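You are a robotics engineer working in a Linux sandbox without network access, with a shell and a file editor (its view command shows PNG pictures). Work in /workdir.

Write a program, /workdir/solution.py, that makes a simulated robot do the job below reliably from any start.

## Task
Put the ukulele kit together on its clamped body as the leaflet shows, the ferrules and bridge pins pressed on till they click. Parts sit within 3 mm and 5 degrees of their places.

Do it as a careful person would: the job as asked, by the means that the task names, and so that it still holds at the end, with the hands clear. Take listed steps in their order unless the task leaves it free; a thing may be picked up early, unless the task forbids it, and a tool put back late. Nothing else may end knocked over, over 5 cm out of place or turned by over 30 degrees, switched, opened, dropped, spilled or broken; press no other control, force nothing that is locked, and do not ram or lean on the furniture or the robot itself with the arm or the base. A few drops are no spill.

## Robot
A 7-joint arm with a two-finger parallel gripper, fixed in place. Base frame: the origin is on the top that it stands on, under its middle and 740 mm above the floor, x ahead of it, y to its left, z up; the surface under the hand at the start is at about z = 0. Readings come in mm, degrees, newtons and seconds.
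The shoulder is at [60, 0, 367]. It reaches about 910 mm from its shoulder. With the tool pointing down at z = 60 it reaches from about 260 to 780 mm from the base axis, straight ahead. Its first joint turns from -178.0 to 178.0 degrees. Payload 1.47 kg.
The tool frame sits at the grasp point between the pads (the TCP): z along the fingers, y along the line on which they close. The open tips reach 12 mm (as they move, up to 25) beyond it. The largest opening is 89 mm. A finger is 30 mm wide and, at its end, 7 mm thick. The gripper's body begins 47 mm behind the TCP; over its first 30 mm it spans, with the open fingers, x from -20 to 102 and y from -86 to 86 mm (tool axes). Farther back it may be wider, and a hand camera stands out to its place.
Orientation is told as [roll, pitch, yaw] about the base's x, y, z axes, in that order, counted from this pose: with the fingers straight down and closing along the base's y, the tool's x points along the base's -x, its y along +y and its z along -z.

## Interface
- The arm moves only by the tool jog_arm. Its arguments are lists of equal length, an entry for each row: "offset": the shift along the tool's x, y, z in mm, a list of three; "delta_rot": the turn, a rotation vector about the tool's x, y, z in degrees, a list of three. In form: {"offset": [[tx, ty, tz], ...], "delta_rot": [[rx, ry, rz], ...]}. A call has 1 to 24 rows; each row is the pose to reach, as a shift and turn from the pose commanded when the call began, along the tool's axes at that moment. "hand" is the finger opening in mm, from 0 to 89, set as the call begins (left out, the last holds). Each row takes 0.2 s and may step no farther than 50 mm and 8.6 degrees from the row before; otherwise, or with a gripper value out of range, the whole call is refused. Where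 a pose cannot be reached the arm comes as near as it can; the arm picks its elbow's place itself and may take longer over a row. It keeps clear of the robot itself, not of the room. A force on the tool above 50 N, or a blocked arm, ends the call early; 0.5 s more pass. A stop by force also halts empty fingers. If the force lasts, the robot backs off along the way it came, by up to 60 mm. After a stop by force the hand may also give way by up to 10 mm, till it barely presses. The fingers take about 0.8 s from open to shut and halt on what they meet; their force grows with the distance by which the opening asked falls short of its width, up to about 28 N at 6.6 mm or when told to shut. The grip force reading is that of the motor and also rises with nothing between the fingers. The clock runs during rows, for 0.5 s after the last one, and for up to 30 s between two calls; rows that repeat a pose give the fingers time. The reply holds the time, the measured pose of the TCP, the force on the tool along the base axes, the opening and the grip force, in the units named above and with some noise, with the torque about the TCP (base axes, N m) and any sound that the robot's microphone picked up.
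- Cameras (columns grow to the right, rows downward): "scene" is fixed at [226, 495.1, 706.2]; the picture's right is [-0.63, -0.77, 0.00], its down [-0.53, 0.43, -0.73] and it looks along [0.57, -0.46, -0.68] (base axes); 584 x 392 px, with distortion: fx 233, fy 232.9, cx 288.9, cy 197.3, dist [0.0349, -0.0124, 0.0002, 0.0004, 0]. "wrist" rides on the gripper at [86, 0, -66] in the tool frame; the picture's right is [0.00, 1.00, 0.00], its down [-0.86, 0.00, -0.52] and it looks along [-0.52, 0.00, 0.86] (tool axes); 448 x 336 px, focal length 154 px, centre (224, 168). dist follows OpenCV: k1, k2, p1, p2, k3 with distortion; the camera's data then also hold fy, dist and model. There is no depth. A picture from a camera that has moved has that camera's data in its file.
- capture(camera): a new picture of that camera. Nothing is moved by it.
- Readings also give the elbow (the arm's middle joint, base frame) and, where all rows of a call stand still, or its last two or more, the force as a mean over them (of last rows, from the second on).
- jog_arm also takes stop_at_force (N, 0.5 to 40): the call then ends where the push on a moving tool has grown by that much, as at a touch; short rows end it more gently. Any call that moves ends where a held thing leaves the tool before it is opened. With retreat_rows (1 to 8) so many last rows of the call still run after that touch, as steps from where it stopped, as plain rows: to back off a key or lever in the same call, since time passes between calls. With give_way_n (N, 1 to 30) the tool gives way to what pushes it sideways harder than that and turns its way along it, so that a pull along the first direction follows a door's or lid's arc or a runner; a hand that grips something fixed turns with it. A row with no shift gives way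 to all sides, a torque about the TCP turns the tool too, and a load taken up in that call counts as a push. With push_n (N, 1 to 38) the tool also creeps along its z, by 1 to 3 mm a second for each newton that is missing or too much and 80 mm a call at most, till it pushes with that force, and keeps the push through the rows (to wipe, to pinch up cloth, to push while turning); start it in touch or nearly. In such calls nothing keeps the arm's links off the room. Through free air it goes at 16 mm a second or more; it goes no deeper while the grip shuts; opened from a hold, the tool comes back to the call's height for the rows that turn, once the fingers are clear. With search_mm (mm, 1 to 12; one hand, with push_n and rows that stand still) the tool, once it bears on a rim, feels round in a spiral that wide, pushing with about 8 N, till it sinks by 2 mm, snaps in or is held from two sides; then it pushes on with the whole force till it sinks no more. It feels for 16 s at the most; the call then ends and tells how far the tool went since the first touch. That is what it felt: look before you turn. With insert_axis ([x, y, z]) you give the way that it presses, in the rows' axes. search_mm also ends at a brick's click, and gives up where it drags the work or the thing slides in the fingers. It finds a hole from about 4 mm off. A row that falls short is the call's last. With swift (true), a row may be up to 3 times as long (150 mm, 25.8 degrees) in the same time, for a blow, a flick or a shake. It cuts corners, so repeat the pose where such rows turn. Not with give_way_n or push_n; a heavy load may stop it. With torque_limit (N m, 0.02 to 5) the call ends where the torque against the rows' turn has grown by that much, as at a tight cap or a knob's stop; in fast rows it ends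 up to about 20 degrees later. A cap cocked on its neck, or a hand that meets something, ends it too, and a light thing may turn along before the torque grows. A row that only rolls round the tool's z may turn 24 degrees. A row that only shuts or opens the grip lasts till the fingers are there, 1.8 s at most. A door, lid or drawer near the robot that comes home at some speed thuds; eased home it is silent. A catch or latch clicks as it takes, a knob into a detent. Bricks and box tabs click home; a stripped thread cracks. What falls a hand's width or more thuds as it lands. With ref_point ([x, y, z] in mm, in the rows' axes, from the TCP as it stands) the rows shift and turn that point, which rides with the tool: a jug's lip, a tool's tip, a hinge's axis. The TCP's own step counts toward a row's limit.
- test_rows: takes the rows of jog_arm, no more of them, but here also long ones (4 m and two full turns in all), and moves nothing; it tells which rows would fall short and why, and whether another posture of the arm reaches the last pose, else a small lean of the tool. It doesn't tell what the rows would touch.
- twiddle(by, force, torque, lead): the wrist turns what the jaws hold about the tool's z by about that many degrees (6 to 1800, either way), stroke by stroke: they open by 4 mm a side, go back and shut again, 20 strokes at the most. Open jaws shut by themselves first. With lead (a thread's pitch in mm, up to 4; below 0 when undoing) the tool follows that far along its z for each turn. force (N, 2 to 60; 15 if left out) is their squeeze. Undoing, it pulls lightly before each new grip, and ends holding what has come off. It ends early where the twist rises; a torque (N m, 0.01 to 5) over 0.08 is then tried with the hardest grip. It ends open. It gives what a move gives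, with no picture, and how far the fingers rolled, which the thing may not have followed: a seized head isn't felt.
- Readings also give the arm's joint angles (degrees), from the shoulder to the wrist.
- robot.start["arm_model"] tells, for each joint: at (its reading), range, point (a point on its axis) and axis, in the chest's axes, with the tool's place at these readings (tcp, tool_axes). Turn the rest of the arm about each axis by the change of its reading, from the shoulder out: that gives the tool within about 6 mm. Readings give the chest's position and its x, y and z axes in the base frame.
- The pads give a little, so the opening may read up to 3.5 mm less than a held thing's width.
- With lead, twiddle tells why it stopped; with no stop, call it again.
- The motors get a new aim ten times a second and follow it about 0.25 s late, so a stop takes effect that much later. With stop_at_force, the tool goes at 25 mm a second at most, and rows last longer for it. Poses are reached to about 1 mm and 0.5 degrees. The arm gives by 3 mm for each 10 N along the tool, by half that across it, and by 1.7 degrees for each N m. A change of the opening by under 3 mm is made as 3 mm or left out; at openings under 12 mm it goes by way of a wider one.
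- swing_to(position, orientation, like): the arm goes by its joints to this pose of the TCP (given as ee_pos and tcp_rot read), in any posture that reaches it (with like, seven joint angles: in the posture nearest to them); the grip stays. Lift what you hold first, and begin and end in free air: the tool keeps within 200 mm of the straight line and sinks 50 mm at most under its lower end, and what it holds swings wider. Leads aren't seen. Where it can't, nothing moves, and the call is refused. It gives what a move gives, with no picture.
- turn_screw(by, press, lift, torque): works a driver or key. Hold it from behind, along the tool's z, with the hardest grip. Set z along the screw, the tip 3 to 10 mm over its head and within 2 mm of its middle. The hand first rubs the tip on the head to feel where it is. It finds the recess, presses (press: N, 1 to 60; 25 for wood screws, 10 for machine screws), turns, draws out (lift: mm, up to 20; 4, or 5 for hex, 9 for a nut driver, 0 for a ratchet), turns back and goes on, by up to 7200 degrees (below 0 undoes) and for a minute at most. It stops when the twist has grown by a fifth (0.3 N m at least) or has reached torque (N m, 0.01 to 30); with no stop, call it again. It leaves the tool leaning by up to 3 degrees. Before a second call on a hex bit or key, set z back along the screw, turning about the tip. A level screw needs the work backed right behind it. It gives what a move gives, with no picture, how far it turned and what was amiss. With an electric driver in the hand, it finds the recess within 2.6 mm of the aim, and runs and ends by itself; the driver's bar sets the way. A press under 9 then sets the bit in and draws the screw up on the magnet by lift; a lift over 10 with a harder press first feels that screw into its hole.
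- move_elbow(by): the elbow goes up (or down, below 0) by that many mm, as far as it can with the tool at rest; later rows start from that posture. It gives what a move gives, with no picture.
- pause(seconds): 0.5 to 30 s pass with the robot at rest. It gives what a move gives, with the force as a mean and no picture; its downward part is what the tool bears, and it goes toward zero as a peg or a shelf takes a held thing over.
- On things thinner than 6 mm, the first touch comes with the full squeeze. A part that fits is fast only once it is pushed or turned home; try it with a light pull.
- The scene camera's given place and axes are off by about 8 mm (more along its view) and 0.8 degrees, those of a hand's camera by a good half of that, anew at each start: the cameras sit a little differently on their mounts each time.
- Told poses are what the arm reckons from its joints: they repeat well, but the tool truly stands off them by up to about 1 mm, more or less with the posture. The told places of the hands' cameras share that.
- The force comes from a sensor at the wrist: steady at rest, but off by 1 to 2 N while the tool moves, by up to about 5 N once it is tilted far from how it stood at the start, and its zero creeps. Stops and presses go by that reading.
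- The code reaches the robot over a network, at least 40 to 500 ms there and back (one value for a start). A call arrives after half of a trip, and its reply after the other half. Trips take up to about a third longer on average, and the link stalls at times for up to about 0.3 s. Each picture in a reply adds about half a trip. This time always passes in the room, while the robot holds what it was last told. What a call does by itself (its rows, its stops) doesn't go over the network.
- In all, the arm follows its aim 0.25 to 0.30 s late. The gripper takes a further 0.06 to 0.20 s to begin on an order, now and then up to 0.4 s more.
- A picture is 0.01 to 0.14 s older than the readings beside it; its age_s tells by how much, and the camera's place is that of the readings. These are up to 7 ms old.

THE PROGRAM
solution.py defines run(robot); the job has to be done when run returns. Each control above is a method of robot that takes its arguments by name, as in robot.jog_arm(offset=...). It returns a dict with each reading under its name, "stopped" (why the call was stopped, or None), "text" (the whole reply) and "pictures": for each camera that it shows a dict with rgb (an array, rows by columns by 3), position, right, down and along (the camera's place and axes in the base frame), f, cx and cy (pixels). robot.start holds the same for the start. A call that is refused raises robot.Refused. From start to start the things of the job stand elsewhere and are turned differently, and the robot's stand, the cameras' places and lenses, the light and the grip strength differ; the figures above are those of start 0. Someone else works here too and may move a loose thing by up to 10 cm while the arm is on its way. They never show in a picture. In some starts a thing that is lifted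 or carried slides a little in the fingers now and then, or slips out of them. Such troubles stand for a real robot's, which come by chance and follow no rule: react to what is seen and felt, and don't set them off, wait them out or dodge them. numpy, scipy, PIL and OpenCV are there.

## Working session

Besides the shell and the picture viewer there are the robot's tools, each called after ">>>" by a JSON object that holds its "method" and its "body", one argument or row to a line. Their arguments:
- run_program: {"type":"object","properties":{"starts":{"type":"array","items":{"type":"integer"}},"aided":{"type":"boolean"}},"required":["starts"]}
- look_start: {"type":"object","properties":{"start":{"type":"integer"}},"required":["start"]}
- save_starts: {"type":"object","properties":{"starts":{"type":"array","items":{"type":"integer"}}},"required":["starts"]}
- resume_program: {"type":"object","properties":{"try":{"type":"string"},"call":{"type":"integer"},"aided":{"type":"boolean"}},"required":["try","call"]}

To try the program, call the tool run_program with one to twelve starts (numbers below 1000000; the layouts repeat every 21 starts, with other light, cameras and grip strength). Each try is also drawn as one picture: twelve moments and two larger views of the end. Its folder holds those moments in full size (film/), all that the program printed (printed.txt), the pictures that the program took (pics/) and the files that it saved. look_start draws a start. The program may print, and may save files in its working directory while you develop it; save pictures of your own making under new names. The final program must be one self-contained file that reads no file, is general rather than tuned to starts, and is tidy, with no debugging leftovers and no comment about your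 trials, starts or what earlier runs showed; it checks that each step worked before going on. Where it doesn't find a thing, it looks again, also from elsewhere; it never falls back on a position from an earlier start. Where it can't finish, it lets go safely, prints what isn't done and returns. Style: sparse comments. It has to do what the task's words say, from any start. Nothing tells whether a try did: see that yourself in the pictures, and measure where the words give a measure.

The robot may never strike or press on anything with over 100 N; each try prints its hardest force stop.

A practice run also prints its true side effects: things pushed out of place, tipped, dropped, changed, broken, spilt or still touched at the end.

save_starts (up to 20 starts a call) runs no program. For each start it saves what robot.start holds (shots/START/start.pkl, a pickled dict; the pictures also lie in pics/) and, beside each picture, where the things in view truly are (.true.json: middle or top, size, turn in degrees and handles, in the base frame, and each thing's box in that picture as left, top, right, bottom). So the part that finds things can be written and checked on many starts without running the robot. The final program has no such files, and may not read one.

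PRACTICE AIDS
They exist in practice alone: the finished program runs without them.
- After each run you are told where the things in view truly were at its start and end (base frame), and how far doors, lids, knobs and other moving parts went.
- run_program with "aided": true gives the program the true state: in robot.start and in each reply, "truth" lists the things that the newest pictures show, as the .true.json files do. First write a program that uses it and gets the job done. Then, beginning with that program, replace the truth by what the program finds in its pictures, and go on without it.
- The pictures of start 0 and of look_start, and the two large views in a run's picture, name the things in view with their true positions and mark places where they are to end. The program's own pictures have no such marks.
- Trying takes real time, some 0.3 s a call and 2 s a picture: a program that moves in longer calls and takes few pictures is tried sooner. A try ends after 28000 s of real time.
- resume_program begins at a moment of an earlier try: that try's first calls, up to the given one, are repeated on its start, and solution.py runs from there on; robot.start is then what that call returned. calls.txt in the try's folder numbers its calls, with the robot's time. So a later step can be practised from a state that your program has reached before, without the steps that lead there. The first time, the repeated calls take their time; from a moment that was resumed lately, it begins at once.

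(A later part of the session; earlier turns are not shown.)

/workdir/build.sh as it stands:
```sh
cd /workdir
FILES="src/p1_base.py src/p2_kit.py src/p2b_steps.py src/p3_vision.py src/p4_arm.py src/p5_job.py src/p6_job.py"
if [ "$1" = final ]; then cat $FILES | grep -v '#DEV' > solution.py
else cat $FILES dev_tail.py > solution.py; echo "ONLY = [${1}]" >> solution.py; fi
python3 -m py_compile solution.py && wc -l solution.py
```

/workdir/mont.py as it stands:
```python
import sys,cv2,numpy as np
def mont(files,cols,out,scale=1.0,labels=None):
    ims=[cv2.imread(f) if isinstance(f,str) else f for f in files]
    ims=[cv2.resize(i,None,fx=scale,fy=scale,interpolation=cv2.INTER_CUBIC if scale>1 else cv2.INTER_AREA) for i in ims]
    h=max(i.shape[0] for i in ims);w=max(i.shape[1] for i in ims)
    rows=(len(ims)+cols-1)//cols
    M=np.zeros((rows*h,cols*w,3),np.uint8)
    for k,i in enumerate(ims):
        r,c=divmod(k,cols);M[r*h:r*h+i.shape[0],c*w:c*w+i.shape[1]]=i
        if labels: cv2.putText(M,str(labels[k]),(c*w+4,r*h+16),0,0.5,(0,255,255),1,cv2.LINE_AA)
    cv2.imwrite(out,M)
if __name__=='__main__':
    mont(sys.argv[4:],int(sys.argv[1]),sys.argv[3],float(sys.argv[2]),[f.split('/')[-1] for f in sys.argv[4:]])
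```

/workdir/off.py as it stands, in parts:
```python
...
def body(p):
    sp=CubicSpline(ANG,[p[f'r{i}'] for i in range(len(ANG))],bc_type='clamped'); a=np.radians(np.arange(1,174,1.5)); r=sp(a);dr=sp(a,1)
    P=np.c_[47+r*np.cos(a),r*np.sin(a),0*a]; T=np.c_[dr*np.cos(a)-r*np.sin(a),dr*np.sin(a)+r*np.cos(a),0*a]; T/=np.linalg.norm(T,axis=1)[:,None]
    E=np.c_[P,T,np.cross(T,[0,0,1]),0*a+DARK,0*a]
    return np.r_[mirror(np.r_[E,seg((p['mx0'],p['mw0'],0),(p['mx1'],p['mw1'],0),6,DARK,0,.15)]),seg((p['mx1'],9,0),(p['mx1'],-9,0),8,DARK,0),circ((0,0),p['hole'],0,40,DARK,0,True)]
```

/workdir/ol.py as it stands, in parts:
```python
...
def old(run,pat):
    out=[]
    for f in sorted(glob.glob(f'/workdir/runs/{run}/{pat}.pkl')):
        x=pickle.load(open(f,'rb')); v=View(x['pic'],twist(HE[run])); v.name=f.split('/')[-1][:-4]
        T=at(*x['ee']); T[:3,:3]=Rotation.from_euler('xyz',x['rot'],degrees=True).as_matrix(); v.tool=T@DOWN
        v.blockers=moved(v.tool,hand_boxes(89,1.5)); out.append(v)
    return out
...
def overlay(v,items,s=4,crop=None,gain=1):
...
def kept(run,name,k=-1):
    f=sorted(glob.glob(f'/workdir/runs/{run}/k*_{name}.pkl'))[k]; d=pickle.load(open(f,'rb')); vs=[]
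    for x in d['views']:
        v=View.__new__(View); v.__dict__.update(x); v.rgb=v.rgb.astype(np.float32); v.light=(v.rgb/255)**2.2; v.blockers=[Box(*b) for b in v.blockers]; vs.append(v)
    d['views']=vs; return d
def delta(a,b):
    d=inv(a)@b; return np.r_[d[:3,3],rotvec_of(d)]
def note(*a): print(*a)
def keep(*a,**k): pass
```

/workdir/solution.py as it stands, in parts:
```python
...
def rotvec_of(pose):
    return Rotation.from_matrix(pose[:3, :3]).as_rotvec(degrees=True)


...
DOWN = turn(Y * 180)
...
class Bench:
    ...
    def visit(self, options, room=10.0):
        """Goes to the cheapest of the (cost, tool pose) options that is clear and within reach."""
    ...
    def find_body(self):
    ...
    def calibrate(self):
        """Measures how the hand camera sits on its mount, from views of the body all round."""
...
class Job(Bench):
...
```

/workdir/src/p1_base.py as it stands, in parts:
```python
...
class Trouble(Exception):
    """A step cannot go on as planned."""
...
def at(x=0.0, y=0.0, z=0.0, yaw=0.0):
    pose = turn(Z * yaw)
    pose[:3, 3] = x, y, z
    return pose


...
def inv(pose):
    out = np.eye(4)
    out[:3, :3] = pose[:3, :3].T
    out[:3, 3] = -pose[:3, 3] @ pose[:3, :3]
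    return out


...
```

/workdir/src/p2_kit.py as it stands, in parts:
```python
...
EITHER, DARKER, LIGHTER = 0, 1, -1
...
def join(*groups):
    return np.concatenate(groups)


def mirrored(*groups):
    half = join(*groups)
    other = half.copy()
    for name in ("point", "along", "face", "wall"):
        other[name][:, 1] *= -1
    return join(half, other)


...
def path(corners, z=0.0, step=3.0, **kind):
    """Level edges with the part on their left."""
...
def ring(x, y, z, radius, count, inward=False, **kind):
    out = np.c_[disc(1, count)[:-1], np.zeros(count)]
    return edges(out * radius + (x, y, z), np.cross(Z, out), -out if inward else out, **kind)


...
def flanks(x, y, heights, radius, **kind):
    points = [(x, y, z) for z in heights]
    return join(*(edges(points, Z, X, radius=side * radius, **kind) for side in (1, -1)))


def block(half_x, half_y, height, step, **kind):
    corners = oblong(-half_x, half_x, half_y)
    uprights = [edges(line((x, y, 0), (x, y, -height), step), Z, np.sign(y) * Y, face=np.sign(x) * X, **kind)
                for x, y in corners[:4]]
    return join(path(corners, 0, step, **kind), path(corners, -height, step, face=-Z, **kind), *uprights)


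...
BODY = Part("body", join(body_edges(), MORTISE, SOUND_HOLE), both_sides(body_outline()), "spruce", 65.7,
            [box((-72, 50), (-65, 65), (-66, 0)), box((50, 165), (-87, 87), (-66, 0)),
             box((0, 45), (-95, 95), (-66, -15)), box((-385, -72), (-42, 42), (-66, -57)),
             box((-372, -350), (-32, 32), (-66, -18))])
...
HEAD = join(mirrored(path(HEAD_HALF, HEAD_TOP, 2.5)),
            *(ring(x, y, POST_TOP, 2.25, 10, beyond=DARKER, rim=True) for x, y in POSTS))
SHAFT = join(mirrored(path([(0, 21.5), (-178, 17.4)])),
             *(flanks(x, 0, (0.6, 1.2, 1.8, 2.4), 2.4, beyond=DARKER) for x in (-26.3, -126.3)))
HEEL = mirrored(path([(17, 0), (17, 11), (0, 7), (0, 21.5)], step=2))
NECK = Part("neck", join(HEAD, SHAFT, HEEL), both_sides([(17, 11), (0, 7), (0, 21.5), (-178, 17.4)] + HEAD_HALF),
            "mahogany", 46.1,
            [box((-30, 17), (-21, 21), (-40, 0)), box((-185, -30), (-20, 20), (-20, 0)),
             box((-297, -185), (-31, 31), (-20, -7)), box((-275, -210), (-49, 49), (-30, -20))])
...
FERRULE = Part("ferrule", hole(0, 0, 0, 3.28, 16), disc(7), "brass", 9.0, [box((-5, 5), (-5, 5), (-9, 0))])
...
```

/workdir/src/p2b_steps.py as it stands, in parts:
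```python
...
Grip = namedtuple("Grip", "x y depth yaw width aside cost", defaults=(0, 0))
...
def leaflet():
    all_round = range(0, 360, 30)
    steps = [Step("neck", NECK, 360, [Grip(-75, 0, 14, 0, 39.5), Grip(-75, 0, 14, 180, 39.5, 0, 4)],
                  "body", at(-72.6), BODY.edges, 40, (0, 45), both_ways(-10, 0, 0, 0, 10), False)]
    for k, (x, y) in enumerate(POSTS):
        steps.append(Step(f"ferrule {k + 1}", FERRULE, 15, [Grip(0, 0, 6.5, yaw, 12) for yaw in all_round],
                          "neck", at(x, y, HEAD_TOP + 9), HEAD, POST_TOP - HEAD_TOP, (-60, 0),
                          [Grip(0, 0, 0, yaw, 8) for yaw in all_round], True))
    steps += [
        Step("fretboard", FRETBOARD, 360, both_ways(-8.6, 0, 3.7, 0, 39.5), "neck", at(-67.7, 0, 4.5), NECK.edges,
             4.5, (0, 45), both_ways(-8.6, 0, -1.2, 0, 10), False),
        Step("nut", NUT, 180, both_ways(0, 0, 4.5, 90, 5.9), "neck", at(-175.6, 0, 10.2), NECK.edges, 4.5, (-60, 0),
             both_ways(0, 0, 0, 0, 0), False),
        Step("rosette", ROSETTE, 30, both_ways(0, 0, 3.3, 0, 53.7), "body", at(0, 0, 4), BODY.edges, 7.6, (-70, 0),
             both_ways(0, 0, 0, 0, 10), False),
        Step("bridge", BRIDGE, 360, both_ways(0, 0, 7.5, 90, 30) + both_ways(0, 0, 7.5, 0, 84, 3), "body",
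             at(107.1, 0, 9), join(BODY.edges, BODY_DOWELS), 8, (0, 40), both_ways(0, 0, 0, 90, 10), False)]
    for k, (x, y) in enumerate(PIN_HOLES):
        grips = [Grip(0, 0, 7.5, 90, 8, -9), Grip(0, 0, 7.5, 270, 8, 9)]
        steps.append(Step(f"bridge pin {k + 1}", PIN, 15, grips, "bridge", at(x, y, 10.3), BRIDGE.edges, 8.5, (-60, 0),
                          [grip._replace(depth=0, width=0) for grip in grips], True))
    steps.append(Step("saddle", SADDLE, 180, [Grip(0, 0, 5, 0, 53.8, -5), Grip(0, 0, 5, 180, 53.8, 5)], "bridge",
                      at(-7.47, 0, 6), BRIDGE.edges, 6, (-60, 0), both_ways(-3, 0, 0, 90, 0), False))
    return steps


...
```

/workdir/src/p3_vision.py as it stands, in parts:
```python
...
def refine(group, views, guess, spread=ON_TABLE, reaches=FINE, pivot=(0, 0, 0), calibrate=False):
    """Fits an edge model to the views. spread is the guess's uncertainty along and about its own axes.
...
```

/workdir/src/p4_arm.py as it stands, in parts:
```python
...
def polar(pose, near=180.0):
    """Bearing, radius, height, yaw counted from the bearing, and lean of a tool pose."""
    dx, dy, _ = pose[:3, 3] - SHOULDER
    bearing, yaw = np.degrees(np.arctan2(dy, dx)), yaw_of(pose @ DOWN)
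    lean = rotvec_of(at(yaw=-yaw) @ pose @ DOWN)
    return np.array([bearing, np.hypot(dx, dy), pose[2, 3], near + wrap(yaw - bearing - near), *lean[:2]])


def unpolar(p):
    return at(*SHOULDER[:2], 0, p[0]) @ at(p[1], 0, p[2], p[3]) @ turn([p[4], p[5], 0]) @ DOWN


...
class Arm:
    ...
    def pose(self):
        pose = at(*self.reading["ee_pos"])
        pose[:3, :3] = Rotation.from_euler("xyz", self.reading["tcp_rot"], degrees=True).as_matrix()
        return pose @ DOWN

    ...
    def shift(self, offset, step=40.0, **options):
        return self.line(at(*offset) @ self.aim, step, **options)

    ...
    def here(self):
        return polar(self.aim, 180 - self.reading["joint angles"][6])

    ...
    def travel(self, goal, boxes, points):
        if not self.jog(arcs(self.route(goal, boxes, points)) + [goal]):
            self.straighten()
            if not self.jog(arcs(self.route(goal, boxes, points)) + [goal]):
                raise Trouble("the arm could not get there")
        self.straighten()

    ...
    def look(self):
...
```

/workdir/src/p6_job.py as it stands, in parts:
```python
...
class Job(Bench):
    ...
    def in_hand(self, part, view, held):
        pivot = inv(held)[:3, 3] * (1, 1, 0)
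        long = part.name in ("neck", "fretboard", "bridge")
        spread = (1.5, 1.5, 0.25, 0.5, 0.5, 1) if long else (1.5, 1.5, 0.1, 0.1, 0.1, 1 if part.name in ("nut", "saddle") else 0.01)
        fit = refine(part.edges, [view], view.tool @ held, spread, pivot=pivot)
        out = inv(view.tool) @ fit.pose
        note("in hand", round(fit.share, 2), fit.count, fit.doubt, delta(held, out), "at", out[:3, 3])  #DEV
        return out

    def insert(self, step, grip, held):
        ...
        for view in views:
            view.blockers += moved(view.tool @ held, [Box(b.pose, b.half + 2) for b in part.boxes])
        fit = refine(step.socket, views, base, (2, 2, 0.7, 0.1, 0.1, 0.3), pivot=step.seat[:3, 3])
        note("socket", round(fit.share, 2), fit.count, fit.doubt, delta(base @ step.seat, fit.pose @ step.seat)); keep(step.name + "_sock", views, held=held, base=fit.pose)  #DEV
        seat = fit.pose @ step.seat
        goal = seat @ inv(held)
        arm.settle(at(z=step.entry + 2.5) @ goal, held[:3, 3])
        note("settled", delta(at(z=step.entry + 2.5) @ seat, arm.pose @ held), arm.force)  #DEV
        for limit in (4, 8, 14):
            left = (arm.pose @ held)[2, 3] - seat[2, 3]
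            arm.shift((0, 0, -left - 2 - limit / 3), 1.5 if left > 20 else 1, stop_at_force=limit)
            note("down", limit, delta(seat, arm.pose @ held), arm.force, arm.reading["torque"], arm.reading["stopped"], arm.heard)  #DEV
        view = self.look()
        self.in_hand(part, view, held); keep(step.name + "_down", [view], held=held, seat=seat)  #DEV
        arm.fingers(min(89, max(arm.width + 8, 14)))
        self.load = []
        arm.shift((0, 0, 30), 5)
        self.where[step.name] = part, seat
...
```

```bash
cd /workdir && python3 - <<'E'
p='src/p2_kit.py'; s=open(p).read()
s=s.replace('''def block(''','''def peg(x, y, heights, radius, count=12, **kind):
    low, high = heights
    return join(ring(x, y, high, radius, count, **kind), ring(x, y, low, radius, count, face=-Z, **kind),
                flanks(x, y, np.linspace(low, high, 6)[1:-1], radius, **kind))


def block(''')
s=s.replace("*(flanks(x, 0, (0.6, 1.2, 1.8, 2.4), 2.4, beyond=DARKER) for x in (-26.3, -126.3)))","*(peg(x, 0, (0, 3), 2.45, 16, beyond=DARKER) for x in (-26.3, -126.3)))")
open(p,'w').write(s)
E
cat > t2.py <<'E'
from ol import *
R='006_start18'
nv=old(R,'head_*')+old(R,'mid_*')+old(R,'heel_*')
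f=refine(join(HEAD,HEEL,mirrored(path([(0, 21.5), (-178, 17.4)]))),nv,at(559.7,-6.44,46.1,-132.31),(2,2,1,.2,.2,1)); N=f.pose
tv=old(R,'heel_t*')+old(R,'mid_t*')
for h in (2.5,3,3.5):
  for x in (-26.3,-126.3):
    f=refine(peg(0,0,(0,h),2.45,24,beyond=DARKER),tv,N@at(x,0),(2,2,.001,.001,.001,.001)); print(h,x,(inv(N)@f.pose)[:3,3],f.share,f.count)
print(delta(N,refine(HEEL,old(R,'heel_t*'),N,(1,1,.001,.001,.001,.001)).pose))
ims=[]
for k in range(4):
    d=kept('010_start3','hang',k); v=d['views'][0]; piv=inv(d['held'])[:3,3]*(1,1,0)
    f=refine(NECK.edges,[v],v.tool@d['held'],(1.5,1.5,1,1,2,1),pivot=piv); print(f.share,f.doubt,delta(v.tool@d['held']@at(*piv),f.pose@at(*piv)))
    ims.append(overlay(v,[(NECK.edges,f.pose)],3,(150,0,150,336)))
mont(ims,4,'v/a.png',0.8)
E
python3 t2.py
```

```text
2.5 -26.3 [-26.43  -0.06   0.  ] 0.8617886178861789 123
2.5 -126.3 [-126.17   -0.18    0.  ] 0.8770491803278688 122
3 -26.3 [-26.39  -0.08   0.  ] 0.8943089430894309 123
3 -126.3 [-126.24   -0.19    0.  ] 0.925 120
3.5 -26.3 [-26.34  -0.11   0.  ] 0.8861788617886179 123
3.5 -126.3 [-126.28   -0.21   -0.  ] 0.9243697478991597 119
[-0.02 -0.05 -0.    0.    0.    0.  ]
0.9444444444444444 [0.21 0.05 0.11 0.36 0.07 0.03] [ 0.29  0.4   0.26  0.09 -0.09 -0.  ]
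0.9316770186335404 [0.05 0.05 0.1  0.37 0.08 0.03] [-0.41 -0.22  0.6   0.37 -0.05  0.11]
0.9234972677595629 [0.03 0.04 0.09 0.34 0.08 0.02] [-0.1   0.29  0.35  0.79 -0.19  0.08]
0.89937106918239 [0.03 0.05 0.09 0.33 0.08 0.03] [ 0.09  0.01  0.27  0.71 -0.15  0.08]
```

View /workdir/v/a.png

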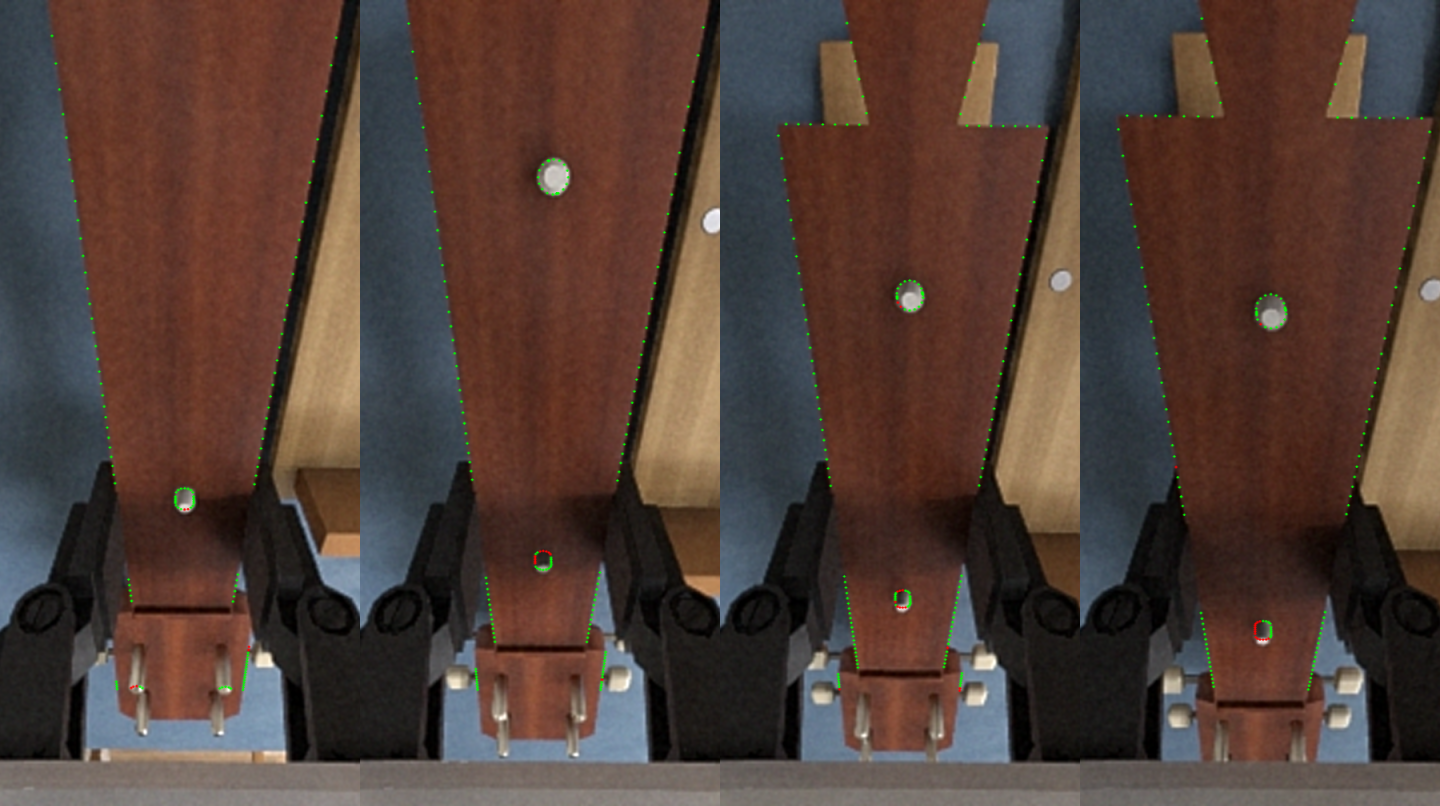

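```bash
cd /workdir && python3 - <<'E'
p='src/p2b_steps.py'; s=open(p).read()
s=s.replace("[Grip(-75, 0, 14, 0, 39.5), Grip(-75, 0, 14, 180, 39.5, 0, 4)]","[Grip(-105, 0, 12, 0, 38.7), Grip(-105, 0, 12, 180, 38.7, 0, 4)]")
s=s.replace("BODY.edges, 40, (0, 45)","BODY.edges, 40, (45, 45)")
open(p,'w').write(s)
p='src/p6_job.py'; s=open(p).read()
s=s.replace("(1.5, 1.5, 0.25, 0.5, 0.5, 1) if long","(1.5, 1.5, 0.4, 0.2, 1, 1) if long")
s=s.replace('''        for limit in (4, 8, 14):
''','''        if part is NECK:
            for k in range(5):  #DEV
                arm.shift((0, 0, -7), 1, stop_at_force=3); v = self.look()  #DEV
                note("stage", delta(seat, arm.pose @ held), arm.force); h = self.in_hand(part, v, held); keep("stage", [v], held=held)  #DEV
                if abs(delta(held, h)[4]) > 1.5: raise Trouble("jam")  #DEV
        for limit in (4, 8, 14):
''')
open(p,'w').write(s)
E
sh build.sh '"neck","ferrule 1"'
```

```text
1127 solution.py
```

>>> {"method": "run_program", "body": {
  "starts": [3,0,18]
}}

```text
start 3: the program ran to its end; ended at 205 s after 141 calls; force stops 0; side effects: none; picture: runs/011_start3/film.png
truly, at the start (base frame, mm): ukulele neck middle [365.0, 373.0, 31.0], turned -89.0 degrees; fretboard middle [189.0, 250.0, 15.0], turned -94.0 degrees; bridge middle [51.0, 444.0, 5.0], turned -18.0 degrees; carved rosette middle [143.0, 438.0, 6.0], turned -57.0 degrees; bone nut middle [425.0, -268.0, 18.0], turned -25.0 degrees; bone saddle middle [459.0, -284.0, 19.0], turned -25.0 degrees; brass ferrule middle [364.0, -218.0, 18.0], turned -115.0 degrees; brass ferrule middle [347.0, -254.0, 18.0], turned -115.0 degrees; brass ferrule middle [397.0, -233.0, 18.0], turned -115.0 degrees;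 brass ferrule middle [380.0, -269.0, 18.0], turned -115.0 degrees; leaflet middle [585.0, 216.0, 133.0], turned -85.0 degrees; neck rest middle [365.0, 370.0, 14.0], turned -89.0 degrees
truly, at the end (base frame, mm): ukulele neck middle [279.0, 260.0, 51.0], turned -90.0 degrees; fretboard middle [189.0, 250.0, 15.0], turned -94.0 degrees; bridge middle [51.0, 444.0, 5.0], turned -18.0 degrees; carved rosette middle [143.0, 438.0, 6.0], turned -57.0 degrees; bone nut middle [425.0, -268.0, 18.0], turned -25.0 degrees; bone saddle middle [459.0, -284.0, 19.0], turned -25.0 degrees; brass ferrule middle [296.0, 384.0, 64.0], turned -15.0 degrees; brass ferrule middle [347.0, -254.0, 18.0], turned -115.0 degrees; brass ferrule middle [397.0, -233.0, 18.0], turned -115.0 degrees; brass ferrule middle [380.0, -269.0, 18.0], turned -115.0 degrees; neck rest middle [365.0, 370.0, 14.0], turned -89.0 degrees; leaflet middle [585.0, 216.0, 133.0], turned -85.0 degrees
le 1 0.01 Grip(x=0, y=0, depth=6.5, yaw=210, width=12, aside=0, cost=0) 195 0 [-35.65 374.40  40.46 235.96   0.00  -0.01] [ 58.34 451.94  86.38 241.71  -0.01  -0.01]
source 1.0 138 [0.15 0.23 0.14 0.09 0.07 0.08] [-0.10  0.43  0.26 -0.01 -0.05 -0.06] [ 372.34 -243.46   12.82]
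item 1.0 16 [0.17 0.15 0.10 0.10 0.10 0.10] [ 0.11  0.02 -0.00 -0.00  0.00 -0.00]
at [ 0.00 -0.17  0.70 -0.00 -0.20 -0.05] [-0.20  0.00  0.20]
closed 13.7 27.8 [-0.10  0.00  0.20] [ 0.00  0.00  0.10 -0.10  0.00  0.00]
in hand 1.0 16 [0.17 0.14 0.10 0.10 0.10 0.01] [ 0.29 -0.09 -0.00 -0.00  0.00 -0.00] at [-0.15 -0.09 18.00]
lifted 13.7 [-0.10 -0.20  0.10] [0.02, -0.02, 0.0]
in hand 0.81 16 [0.21 0.18 0.10 0.10 0.10 0.01] [ 0.51 -0.14  0.00 -0.00 -0.00 -0.00] at [-0.31 -0.24 18.00]
socket 0.88 231 [0.16 0.14 0.16 0.09 0.09 0.07] [ 0.23 -0.26  0.36 -0.00 -0.01  0.06]
settled [-0.14 -0.07 -0.15 -0.33  0.08 -0.06] [-0.10 -0.10  0.30]
down 4 [-0.44  0.43  1.35 -0.33  0.08 -0.06] [-0.30  0.00  0.60] [0.0, -0.03, 0.0] stopped in row 19: the force on the tool changed by as much as was asked; the commanded pose now lies on the row's line, as far along as the tool got []
down 8 [-0.54  0.44  1.35 -0.33  0.08 -0.06] [-0.30 -0.20  0.90] [0.0, -0.02, 0.0] stopped in row 5: the force on the tool changed by as much as was asked; the commanded pose now lies on the row's line, as far along as the tool got []
down 14 [-0.64  0.64  1.25 -0.33  0.08 -0.06] [-0.50 -0.50  1.70] [-0.01, -0.04, 0.0] stopped in row 8: the force on the tool changed by as much as was asked; the commanded pose now lies on the row's line, as far along as the tool got []
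in hand 0.62 16 [0.26 0.24 0.10 0.10 0.10 0.01] [-0.95 -0.77 -0.00  0.00 -0.00 -0.00] at [ 0.90 -0.43 18.00]
press 3 4.52 [-0.20 -0.10  0.30] []
press 10 1.22 [-0.40 -0.40  1.50] []
press 20 1.22 [-0.10 -0.20  3.50] []
press 30 0.02 [ 0.00 -0.40  3.60] []
time_s: 199.2
ee_pos: [296.6, 384.6, 93.1]
tcp_rot: [0.0, 0.1, -59.9]
contact_force: [0.0, -0.4, 3.6]
torque: [-0.02, -0.01, -0.02]
width: 7.0
gripper_force: 0.4
joint angles: [58.7, 22.5, -0.4, 132.6, 0.5, 25.0, -62.1]
elbow: [143.9, 136.8, 618.0]
joints allow a turn about the tool's z of: [270.0, -160.0]
chest position: [-0.0, -0.0, 366.9]
chest axes: [[1.0, 0.0, 0.0], [0.0, 1.0, 0.0], [0.0, 0.0, 1.0]]
heard: snap
stopped in row 17: the force on the tool changed by as much as was asked; the commanded pose now lies on the row's line, as far along as the tool got
seated 0.69 [-1.96 -1.64 -0.00 -0.00  0.00 -0.00]

start 0: the program crashed; ended at 95 s after 72 calls; force stops 0; side effects: kit neck is still touched; picture: runs/011_start0/film.png
truly, at the start (base frame, mm): ukulele neck middle [593.0, 31.0, 31.0], turned -135.0 degrees; fretboard middle [272.0, 150.0, 15.0], turned -111.0 degrees; bridge middle [432.0, 358.0, 5.0], turned -69.0 degrees; carved rosette middle [611.0, 213.0, 6.0], turned -114.0 degrees; bone nut middle [224.0, -408.0, 18.0], turned -59.0 degrees; bone saddle middle [244.0, -441.0, 19.0], turned -59.0 degrees; parts holder middle [194.0, -359.0, 8.0], turned -149.0 degrees; mug middle [233.0, -643.0, 48.0], turned -45.0 degrees
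truly, at the end (base frame, mm): ukulele neck middle [454.0, 56.0, 80.0], turned -135.0 degrees; fretboard middle [272.0, 150.0, 15.0], turned -111.0 degrees; bridge middle [432.0, 358.0, 5.0], turned -69.0 degrees; carved rosette middle [611.0, 213.0, 6.0], turned -114.0 degrees; bone nut middle [224.0, -408.0, 18.0], turned -59.0 degrees; bone saddle middle [244.0, -441.0, 19.0], turned -59.0 degrees; neck rest middle [591.0, 29.0, 14.0], turned -135.0 degrees; fretboard rest middle [273.0, 151.0, 6.0], turned -111.0 degrees; leaflet middle [582.0, -236.0, 133.0], turned -130.0 degrees
===== neck 37.7
choose neck 0.68 Grip(x=-105, y=0, depth=12, yaw=0, width=38.7, aside=0, cost=0) 0 0 [  0.63 509.59  59.27  44.09  -0.02  -0.04] [  4.76 370.89  78.72  39.83  -0.18  -0.11]
source 0.95 274 [0.04 0.04 0.15 0.10 0.06 0.02] [ 0.58 -0.24  0.42 -0.00 -0.01 -0.06] [494.37 -68.54  47.20]
at [ 0.09  0.15 -0.08  0.10 -0.10  0.06] [0.00 0.00 0.20]
closed 38.8 27.6 [-0.10 -0.20  0.30] [ 0.14  0.14 -0.00  0.00  0.10 -0.00]
in hand 0.94 171 [0.04 0.04 0.09 0.18 0.08 0.03] [ 0.03 -0.24  0.18 -0.03  0.06  0.07] at [104.80  -0.13  12.32]
lifted 38.8 [ 0.10  0.10 -1.40] [-0.04, 0.06, -0.01]
in hand 0.95 171 [0.04 0.04 0.09 0.17 0.08 0.03] [ 0.01 -0.24  0.65  0.08 -0.05  0.04] at [104.79  -0.13  11.85]
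socket 1.0 59 [0.15 0.27 0.38 0.10 0.10 0.16] [ 0.52 -1.30  0.29  0.01 -0.00 -0.10]
settled [ 0.15  0.13  0.15  0.21 -0.11  0.01] [ 0.10  0.00 -1.60]
stage [-0.20  0.52 35.65  0.21 -0.11  0.01] [ 0.90  0.70 -1.00]
in hand 0.94 174 [0.04 0.04 0.10 0.17 0.08 0.03] [ 0.05 -0.02  0.78 -0.04 -0.55 -0.02] at [104.84  -0.11  11.07]
stage [-1.20  0.71 31.81  0.21  0.29  0.00] [ 1.40  2.20 -1.50]
in hand 0.93 185 [0.03 0.03 0.10 0.17 0.07 0.02] [-0.01 -0.17  3.94 -0.04 -2.58 -0.14] at [104.78   0.04   7.91]
Traceback (most recent call last):
  File "solution.py", line 1107, in run
    seat = job.insert(step, grip, held)
  File "solution.py", line 1058, in insert
    if abs(delta(held, h)[4]) > 1.5: raise Trouble("jam")  #DEV
                                     ^^^^^^^^^^^^^^^^^^^^
<run_path>.Trouble: jam

start 18: the program ran to its end; ended at 209 s after 147 calls; force stops 0; side effects: none; picture: runs/011_start18/film.png
truly, at the start (base frame, mm): ukulele neck middle [654.0, 97.0, 31.0], turned -132.0 degrees; fretboard middle [306.0, 157.0, 15.0], turned -146.0 degrees; bridge middle [443.0, 266.0, 5.0], turned -39.0 degrees; carved rosette middle [613.0, 278.0, 6.0], turned -144.0 degrees; bone nut middle [131.0, -388.0, 18.0], turned -70.0 degrees; bone saddle middle [144.0, -424.0, 19.0], turned -70.0 degrees; brass ferrule middle [125.0, -309.0, 18.0], turned -160.0 degrees; brass ferrule middle [87.0, -323.0, 18.0], turned -160.0 degrees; brass ferrule middle [137.0, -343.0, 18.0], turned -160.0 degrees; brass ferrule middle [99.0, -357.0, 18.0], turned -160.0 degrees; leaflet middle [589.0, -241.0, 133.0], turned -141.0 degrees; parts holder middle [112.0, -333.0, 8.0], turned -160.0 degrees
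truly, at the end (base frame, mm): ukulele neck middle [454.0, 57.0, 51.0], turned -136.0 degrees; fretboard middle [306.0, 157.0, 15.0], turned -146.0 degrees; bridge middle [443.0, 266.0, 5.0], turned -39.0 degrees; carved rosette middle [613.0, 278.0, 6.0], turned -144.0 degrees; bone nut middle [131.0, -388.0, 18.0], turned -70.0 degrees; bone saddle middle [144.0, -424.0, 19.0], turned -70.0 degrees; brass ferrule middle [555.0, 131.0, 64.0], turned -60.0 degrees; brass ferrule middle [87.0, -323.0, 18.0], turned -160.0 degrees; brass ferrule middle [137.0, -343.0, 18.0], turned -160.0 degrees; brass ferrule middle [99.0, -357.0, 18.0], turned -160.0 degrees; neck rest middle [652.0, 95.0, 14.0], turned -132.0 degrees; fretboard rest middle [308.0, 158.0, 6.0], turned -146.0 degrees; leaflet middle [589.0, -241.0, 133.0], turned -141.0 degrees
hoose ferrule 1 0.02 Grip(x=0, y=0, depth=6.5, yaw=120, width=12, aside=0, cost=0) 195 0 [-78.16 316.11  41.14 142.66   0.02  -0.00] [ 15.04 510.26  87.25 149.94   0.04   0.06]
source 1.0 313 [0.16 0.14 0.14 0.08 0.06 0.04] [-0.07 -0.12  0.22 -0.02 -0.10  0.01] [ 111.86 -332.99   13.46]
item 1.0 32 [0.16 0.17 0.10 0.10 0.10 0.10] [-0.06  0.04  0.00  0.00  0.00 -0.00]
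at [ 0.32 -0.47  0.03 -0.10 -0.20 -0.29] [ 0.40  0.00 -0.20]
closed 13.7 27.9 [ 0.40  0.10 -0.20] [0.00 0.00 0.00 0.00 0.00 0.00]
in hand 1.0 16 [0.14 0.17 0.10 0.10 0.10 0.01] [-0.27 -0.27 -0.00  0.00  0.00 -0.00] at [-0.35  0.07 18.78]
lifted 13.7 [ 0.00  0.00 -0.20] [-0.01, 0.0, 0.01]
in hand 1.0 16 [0.14 0.17 0.10 0.10 0.10 0.01] [-0.33 -0.32 -0.00  0.00  0.00 -0.00] at [-0.37 -0.00 18.78]
socket 0.86 152 [0.16 0.18 0.20 0.09 0.09 0.11] [-0.10  0.82  0.43  0.05  0.00 -0.01]
settled [-0.10  0.21 -0.05 -0.05  0.08 -0.05] [0.10 0.20 0.00]
down 4 [ 0.39  0.28  1.05 -0.05  0.08 -0.05] [-0.10  0.00  0.40] [0.02, 0.0, 0.01] stopped in row 19: the force on the tool changed by as much as was asked; the commanded pose now lies on the row's line, as far along as the tool got []
down 8 [ 0.32  0.35  0.95 -0.05  0.08 -0.05] [-0.20  0.00  0.80] [-0.02, 0.02, 0.01] stopped in row 5: the force on the tool changed by as much as was asked; the commanded pose now lies on the row's line, as far along as the tool got []
down 14 [ 0.04  0.49  0.95 -0.05  0.08 -0.05] [0.10 0.00 0.90] [0.0, 0.05, 0.01] stopped in row 8: the force on the tool changed by as much as was asked; the commanded pose now lies on the row's line, as far along as the tool got []
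in hand 0.69 16 [0.17 0.22 0.10 0.10 0.10 0.01] [ 0.33 -0.57  0.00 -0.00 -0.00 -0.00] at [-1.02 -0.01 18.78]
press 3 0.28 [ 0.00  0.10 -0.10] []
press 10 0.18 [-0.30  0.00  1.00] []
press 20 0.2 [-0.60 -0.20  2.30] []
press 30 -1.0 [ 0.00 -0.20  3.20] []
time_s: 204.0
ee_pos: [553.8, 132.5, 93.0]
tcp_rot: [0.0, -0.1, 165.3]
contact_force: [0.0, -0.2, 3.2]
torque: [0.02, 0.05, 0.01]
width: 6.7
gripper_force: 0.1
joint angles: [46.0, 35.3, -31.2, 117.3, 31.0, 35.6, 8.4]
elbow: [223.0, 129.1, 580.1]
joints allow a turn about the tool's z of: [190.0, -240.0]
chest position: [0.0, -0.0, 367.0]
chest axes: [[1.0, 0.0, 0.0001], [0.0, 1.0, 0.0], [-0.0001, 0.0, 1.0]]
heard: snap
stopped in row 16: the force on the tool changed by as much as was asked; the commanded pose now lies on the row's line, as far along as the tool got
seated 1.0 [-0.57  1.37 -0.00  0.00  0.00 -0.00]
```

```bash
cd /workdir && for s in 3 18; do head -31 runs/011_start$s/printed.txt | cut -c1-150 | grep -v '^[a-z_ ]*:' ; done; cat > t2.py <<'E'
from ol import *
ims=[]
for r in ('011_start0','011_start3','011_start18'):
    b=kept(r,'neck_sock'); ims+=[overlay(v,[(BODY.edges,b['base'])],2,(100,0,260,130)) for v in b['views']]
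    s=kept(r,'stage',1); ims+=[overlay(v,[(BODY.edges,b['base'])],2,(100,0,260,130)) for v in s['views']]
for r in ('011_start3','011_start18'):
    b=kept(r,'ferrule1_sock'); ims+=[overlay(v,[(HEAD,b['base'])],2,(100,60,260,200)) for v in b['views']]
    b=kept(r,'ferrule1_done'); ims+=[overlay(v,[(FERRULE.edges,b['seat'])],4,(130,100)) for v in b['views']]
mont(ims[:9],3,'v/a.png',1);mont(ims[9:],3,'v/b.png',1)
E
python3 t2.py
```

```text
===== neck 38.6
choose neck 0.37 Grip(x=-105, y=0, depth=12, yaw=0, width=38.7, aside=0, cost=0) 0 0 [ 47.97 455.96  58.07  43.25   0.00  -0.03] [ 45.77 315.30  77.81
source 0.93 607 [0.13 0.13 0.16 0.09 0.04 0.04] [-0.21  0.05  0.23  0.02 -0.05 -0.09] [367.56 233.93  45.83]
at [ 0.21 -0.11  0.25  0.00  0.10 -0.07] [-0.20 -0.20  0.20]
closed 38.6 28.1 [-0.50 -0.30  0.50] [ 0.00  0.00 -0.10  0.00  0.00  0.00]
in hand 0.88 185 [0.04 0.04 0.09 0.17 0.08 0.02] [0.19 0.28 0.07 0.07 0.05 0.03] at [104.95  -0.05  12.38]
lifted 38.6 [-0.20  0.00 -1.40] [-0.04, -0.03, -0.01]
in hand 0.89 186 [0.04 0.03 0.10 0.17 0.08 0.02] [ 0.16  0.34  0.51  0.10 -0.18  0.02] at [104.93  -0.11  11.95]
socket 1.0 63 [0.15 0.26 0.37 0.10 0.10 0.16] [-0.12  0.30  0.24  0.01 -0.01 -0.02]
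settled [ 0.13  0.04  0.07  0.13 -0.29  0.00] [-0.30  0.00 -1.30]
stage [ 0.24  0.24 35.67  0.13 -0.29  0.00] [-0.30  0.00 -1.30]
in hand 0.89 185 [0.04 0.04 0.10 0.17 0.08 0.02] [ 0.03 -0.01  0.18 -0.04 -0.02  0.00] at [104.97  -0.10  11.77]
stage [ 0.44  0.04 28.97  0.13 -0.29  0.00] [-0.30  0.20 -1.30]
in hand 0.86 187 [0.04 0.04 0.10 0.17 0.08 0.02] [ 0.05  0.00  0.16 -0.01 -0.03 -0.00] at [104.99  -0.11  11.79]
stage [ 0.53  0.34 21.97  0.13 -0.29  0.00] [-0.20 -0.10 -1.40]
in hand 0.81 186 [0.04 0.04 0.10 0.17 0.08 0.03] [ 0.06 -0.03  0.14 -0.02 -0.02 -0.03] at [105.00  -0.08  11.81]
stage [ 0.23  0.34 14.57  0.13 -0.29  0.00] [-0.10  0.10 -1.20]
in hand 0.85 187 [0.04 0.04 0.10 0.17 0.08 0.02] [ 0.07 -0.04  0.22 -0.03 -0.13  0.01] at [105.00  -0.07  11.73]
stage [ 0.43 -0.06  7.87  0.13 -0.29  0.00] [ 0.00  0.10 -1.30]
in hand 0.86 187 [0.04 0.04 0.10 0.17 0.08 0.02] [ 0.05  0.01  0.43  0.05 -0.26  0.02] at [104.99  -0.12  11.52]
down 4 [ 0.21  0.14  0.59  0.13 -0.19  0.00] [-0.40 -0.20  0.50] [0.02, -0.03, -0.04] stopped in row 11: the force on the tool changed by as much as w
down 8 [ 0.23  0.04  0.77  0.13 -0.29  0.00] [-0.40  0.00  0.60] [-0.11, -0.05, -0.04] stopped in row 5: the force on the tool changed by as much as w
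down 14 [ 0.33  0.04  0.77  0.13 -0.29  0.00] [-0.60 -0.40  0.50] [0.01, -0.06, 0.02] stopped in row 7: the force on the tool changed by as much as wa
in hand 0.83 185 [0.04 0.04 0.10 0.17 0.08 0.02] [ 0.08 -0.02 -0.54  0.14  0.27  0.02] at [105.01  -0.09  12.48]
press 3 0.72 [-0.20 -0.20  0.50] []
press 10 0.72 [ 0.00 -0.30  0.80] []
===== neck 37.2
choose neck 1.05 Grip(x=-105, y=0, depth=12, yaw=0, width=38.7, aside=0, cost=0) 0 0 [  7.08 574.55  58.88  40.54  -0.00  -0.02] [  5.04 369.95  78.63
source 0.92 220 [0.05 0.04 0.16 0.10 0.08 0.03] [-0.29 -0.12  0.35  0.00 -0.04  0.02] [559.50  -6.42  46.78]
at [ 0.16 -0.22  0.20  0.10 -0.00 -0.16] [0.20 0.00 0.00]
closed 38.9 27.7 [0.00 0.00 0.40] [ 0.00 -0.00 -0.10  0.10  0.00  0.00]
in hand 0.9 155 [0.04 0.05 0.13 0.18 0.11 0.03] [-0.15  0.44 -0.27 -0.04  0.12  0.09] at [104.69   0.11  12.59]
lifted 38.9 [ 0.10 -0.10 -1.80] [-0.01, 0.04, 0.01]
in hand 0.88 155 [0.04 0.04 0.12 0.18 0.10 0.03] [-0.08  0.46  0.30  0.04 -0.13  0.08] at [104.76   0.09  12.02]
socket 1.0 60 [0.15 0.26 0.38 0.10 0.10 0.16] [ 0.09 -0.00  0.25  0.01 -0.01 -0.05]
settled [-0.06  0.04  0.02  0.07 -0.05  0.25] [ 0.40 -0.10 -1.30]
stage [-0.27 -0.13 35.22  0.07 -0.05  0.25] [ 0.10  0.00 -1.40]
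in hand 0.88 155 [0.04 0.04 0.12 0.18 0.11 0.03] [-0.03 -0.02  0.15 -0.01 -0.12 -0.02] at [104.72   0.10  11.87]
stage [-0.27 -0.00 28.52  0.07 -0.05  0.25] [ 0.10 -0.20 -1.50]
in hand 0.9 155 [0.04 0.04 0.11 0.18 0.10 0.03] [-0.05  0.00  0.28 -0.02 -0.13 -0.00] at [104.70   0.08  11.74]
stage [-0.06  0.06 21.02  0.07 -0.05  0.25] [ 0.40 -0.20 -1.20]
in hand 0.88 155 [0.04 0.05 0.13 0.18 0.11 0.03] [ 0.06 -0.01  0.72 -0.01 -0.47 -0.00] at [104.82   0.10  11.30]
stage [-0.27  0.12 14.62  0.07 -0.05  0.25] [ 0.10  0.10 -1.20]
in hand 0.9 157 [0.04 0.04 0.12 0.18 0.11 0.03] [ 0.03 -0.03  1.56 -0.01 -1.03  0.02] at [104.78   0.12  10.46]
stage [-0.20 -0.10  7.72  0.07 -0.05  0.25] [ 0.20  0.30 -1.30]
in hand 0.85 158 [0.04 0.04 0.12 0.18 0.10 0.03] [-0.02 -0.01  1.88 -0.04 -1.19  0.01] at [104.73   0.09  10.14]
down 4 [-0.27  0.20  0.62 -0.03 -0.05 -0.15] [ 0.00 -0.10  0.40] [-0.01, 0.07, 0.0] stopped in row 10: the force on the tool changed by as much as was
down 8 [-0.27  0.06  0.62 -0.03 -0.05 -0.15] [-0.30  0.00  1.30] [-0.06, 0.11, -0.03] stopped in row 6: the force on the tool changed by as much as wa
down 14 [-0.11  0.06  0.81 -0.03 -0.15 -0.15] [-0.60 -0.30  0.80] [0.07, -0.02, 0.03] stopped in row 6: the force on the tool changed by as much as wa
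in hand 0.86 153 [0.04 0.05 0.13 0.18 0.11 0.03] [ 0.02  0.01 -0.21  0.02  0.10  0.06] at [104.78   0.08  12.23]
press 3 -0.5 [0.60 0.10 0.50] []
press 10 -0.5 [-0.20  0.00  1.60] []
```

View /workdir/v/a.png

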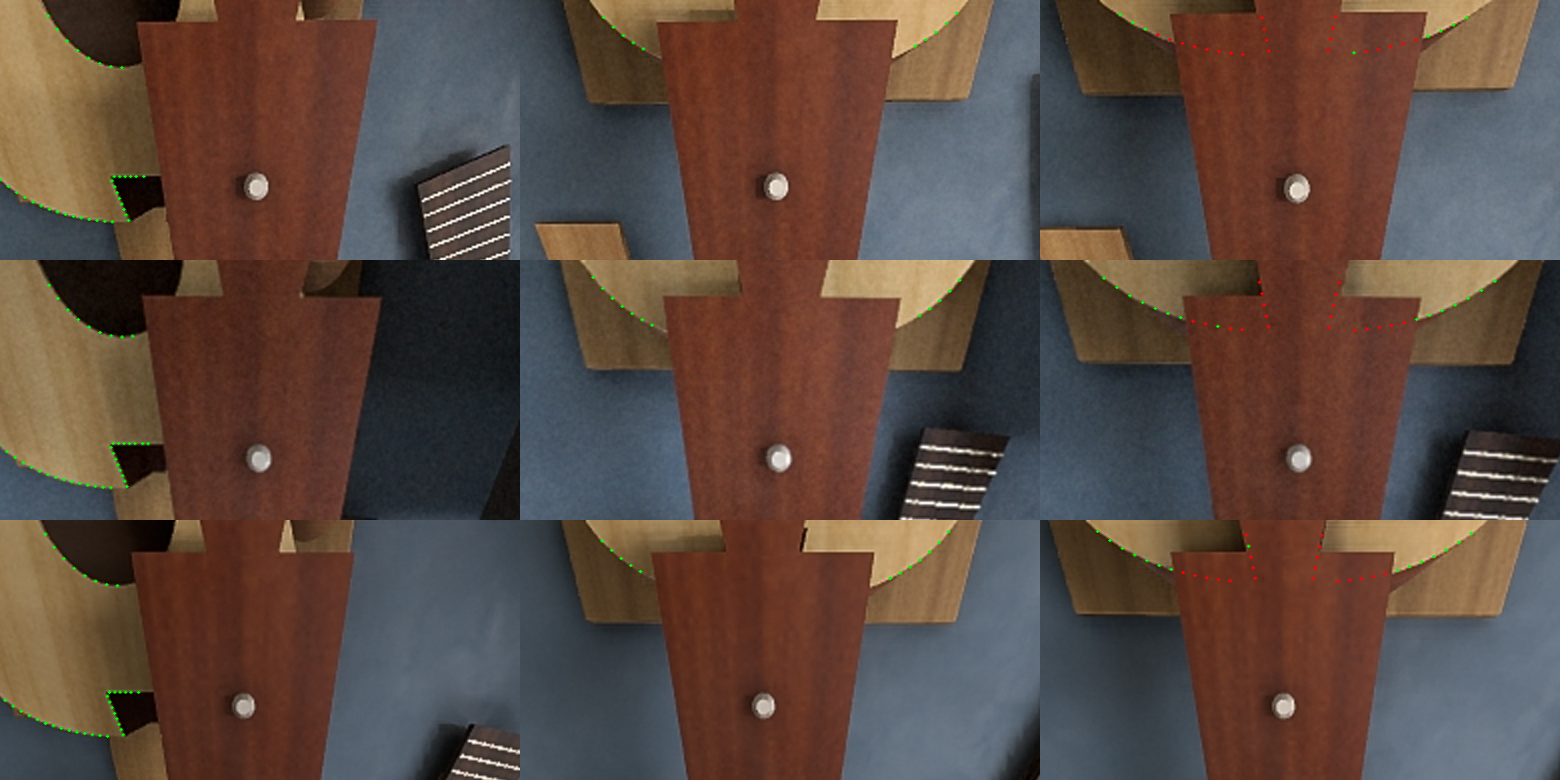

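View /workdir/v/b.png

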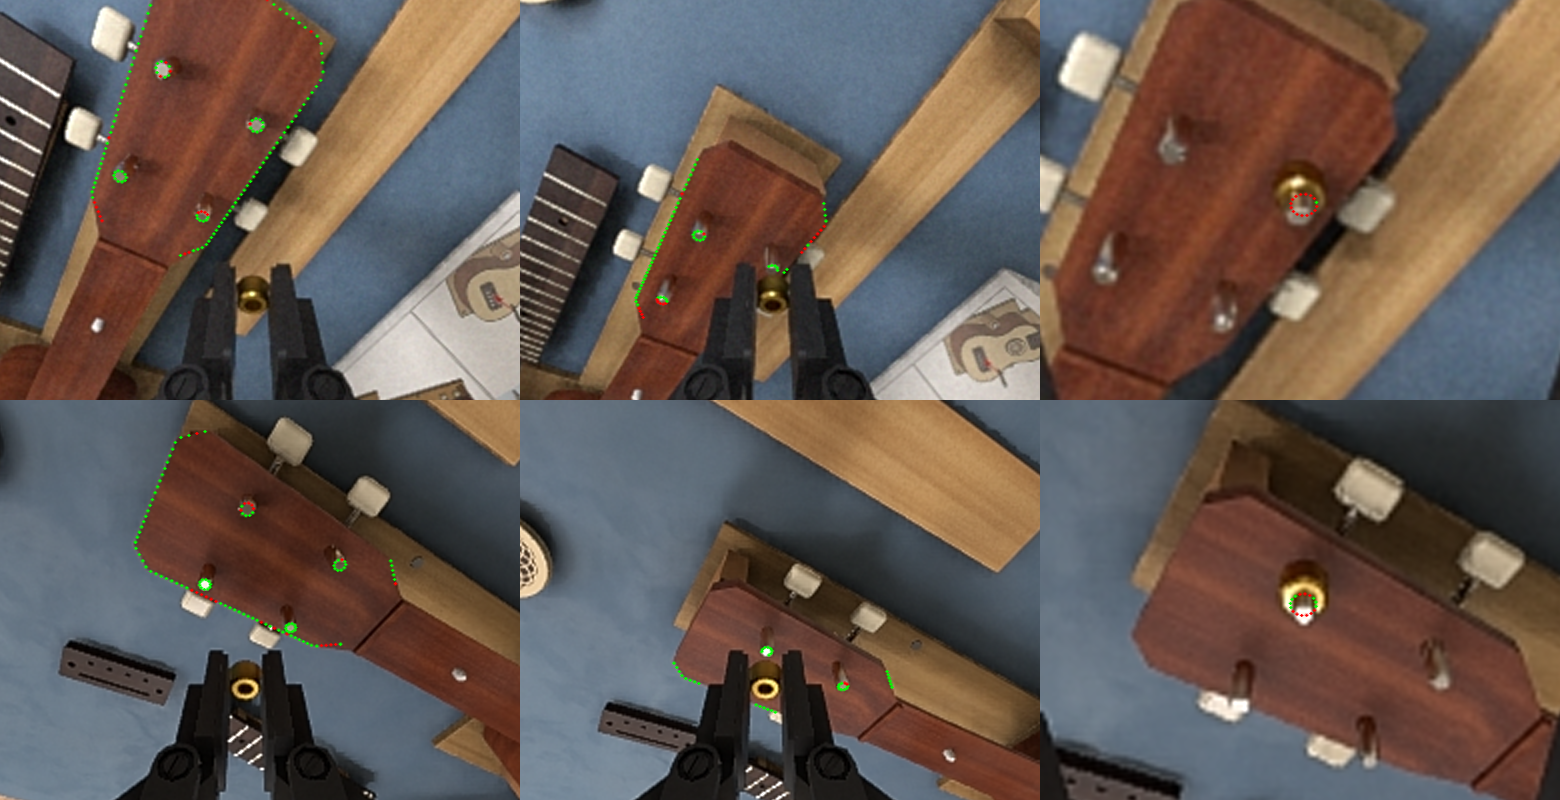

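```bash
cd /workdir && sed -i 's/self.jog(arcs(self.route(goal, boxes, points)) + \[goal\])/self.jog(arcs(self.route(goal, boxes, points)) + [goal] * 3)/' src/p4_arm.py && cat > exp1.py <<'E'

def run(robot):
    job = Job(robot); arm=job.arm
    job.find_body()
    job.arm.shift([0, 0, max(0, 330 - job.arm.pose[2, 3])])
    views,fit=job.calibrate(); note(fit.correction[:3,3],rotvec_of(fit.correction))
    keep("cal",views,body=job.body,c=fit.correction)
    vs=[]
    for h,pitch,x in ((45,0,-20),(200,10,40),(50,20,70)):
        for roll in (50,115,180,245,310)[::1 if arm.here()[3]<180 else -1]:
            m=polar(job.body@at(x,0,h)@DOWN)
            if job.visit([(0,unpolar([*m[:3],roll,0,pitch]))],10): vs.append(job.look())
    keep("more",vs,body=job.body,c=fit.correction)
E
sh build.sh; cat exp1.py >> solution.py
```

```text
1127 solution.py
```

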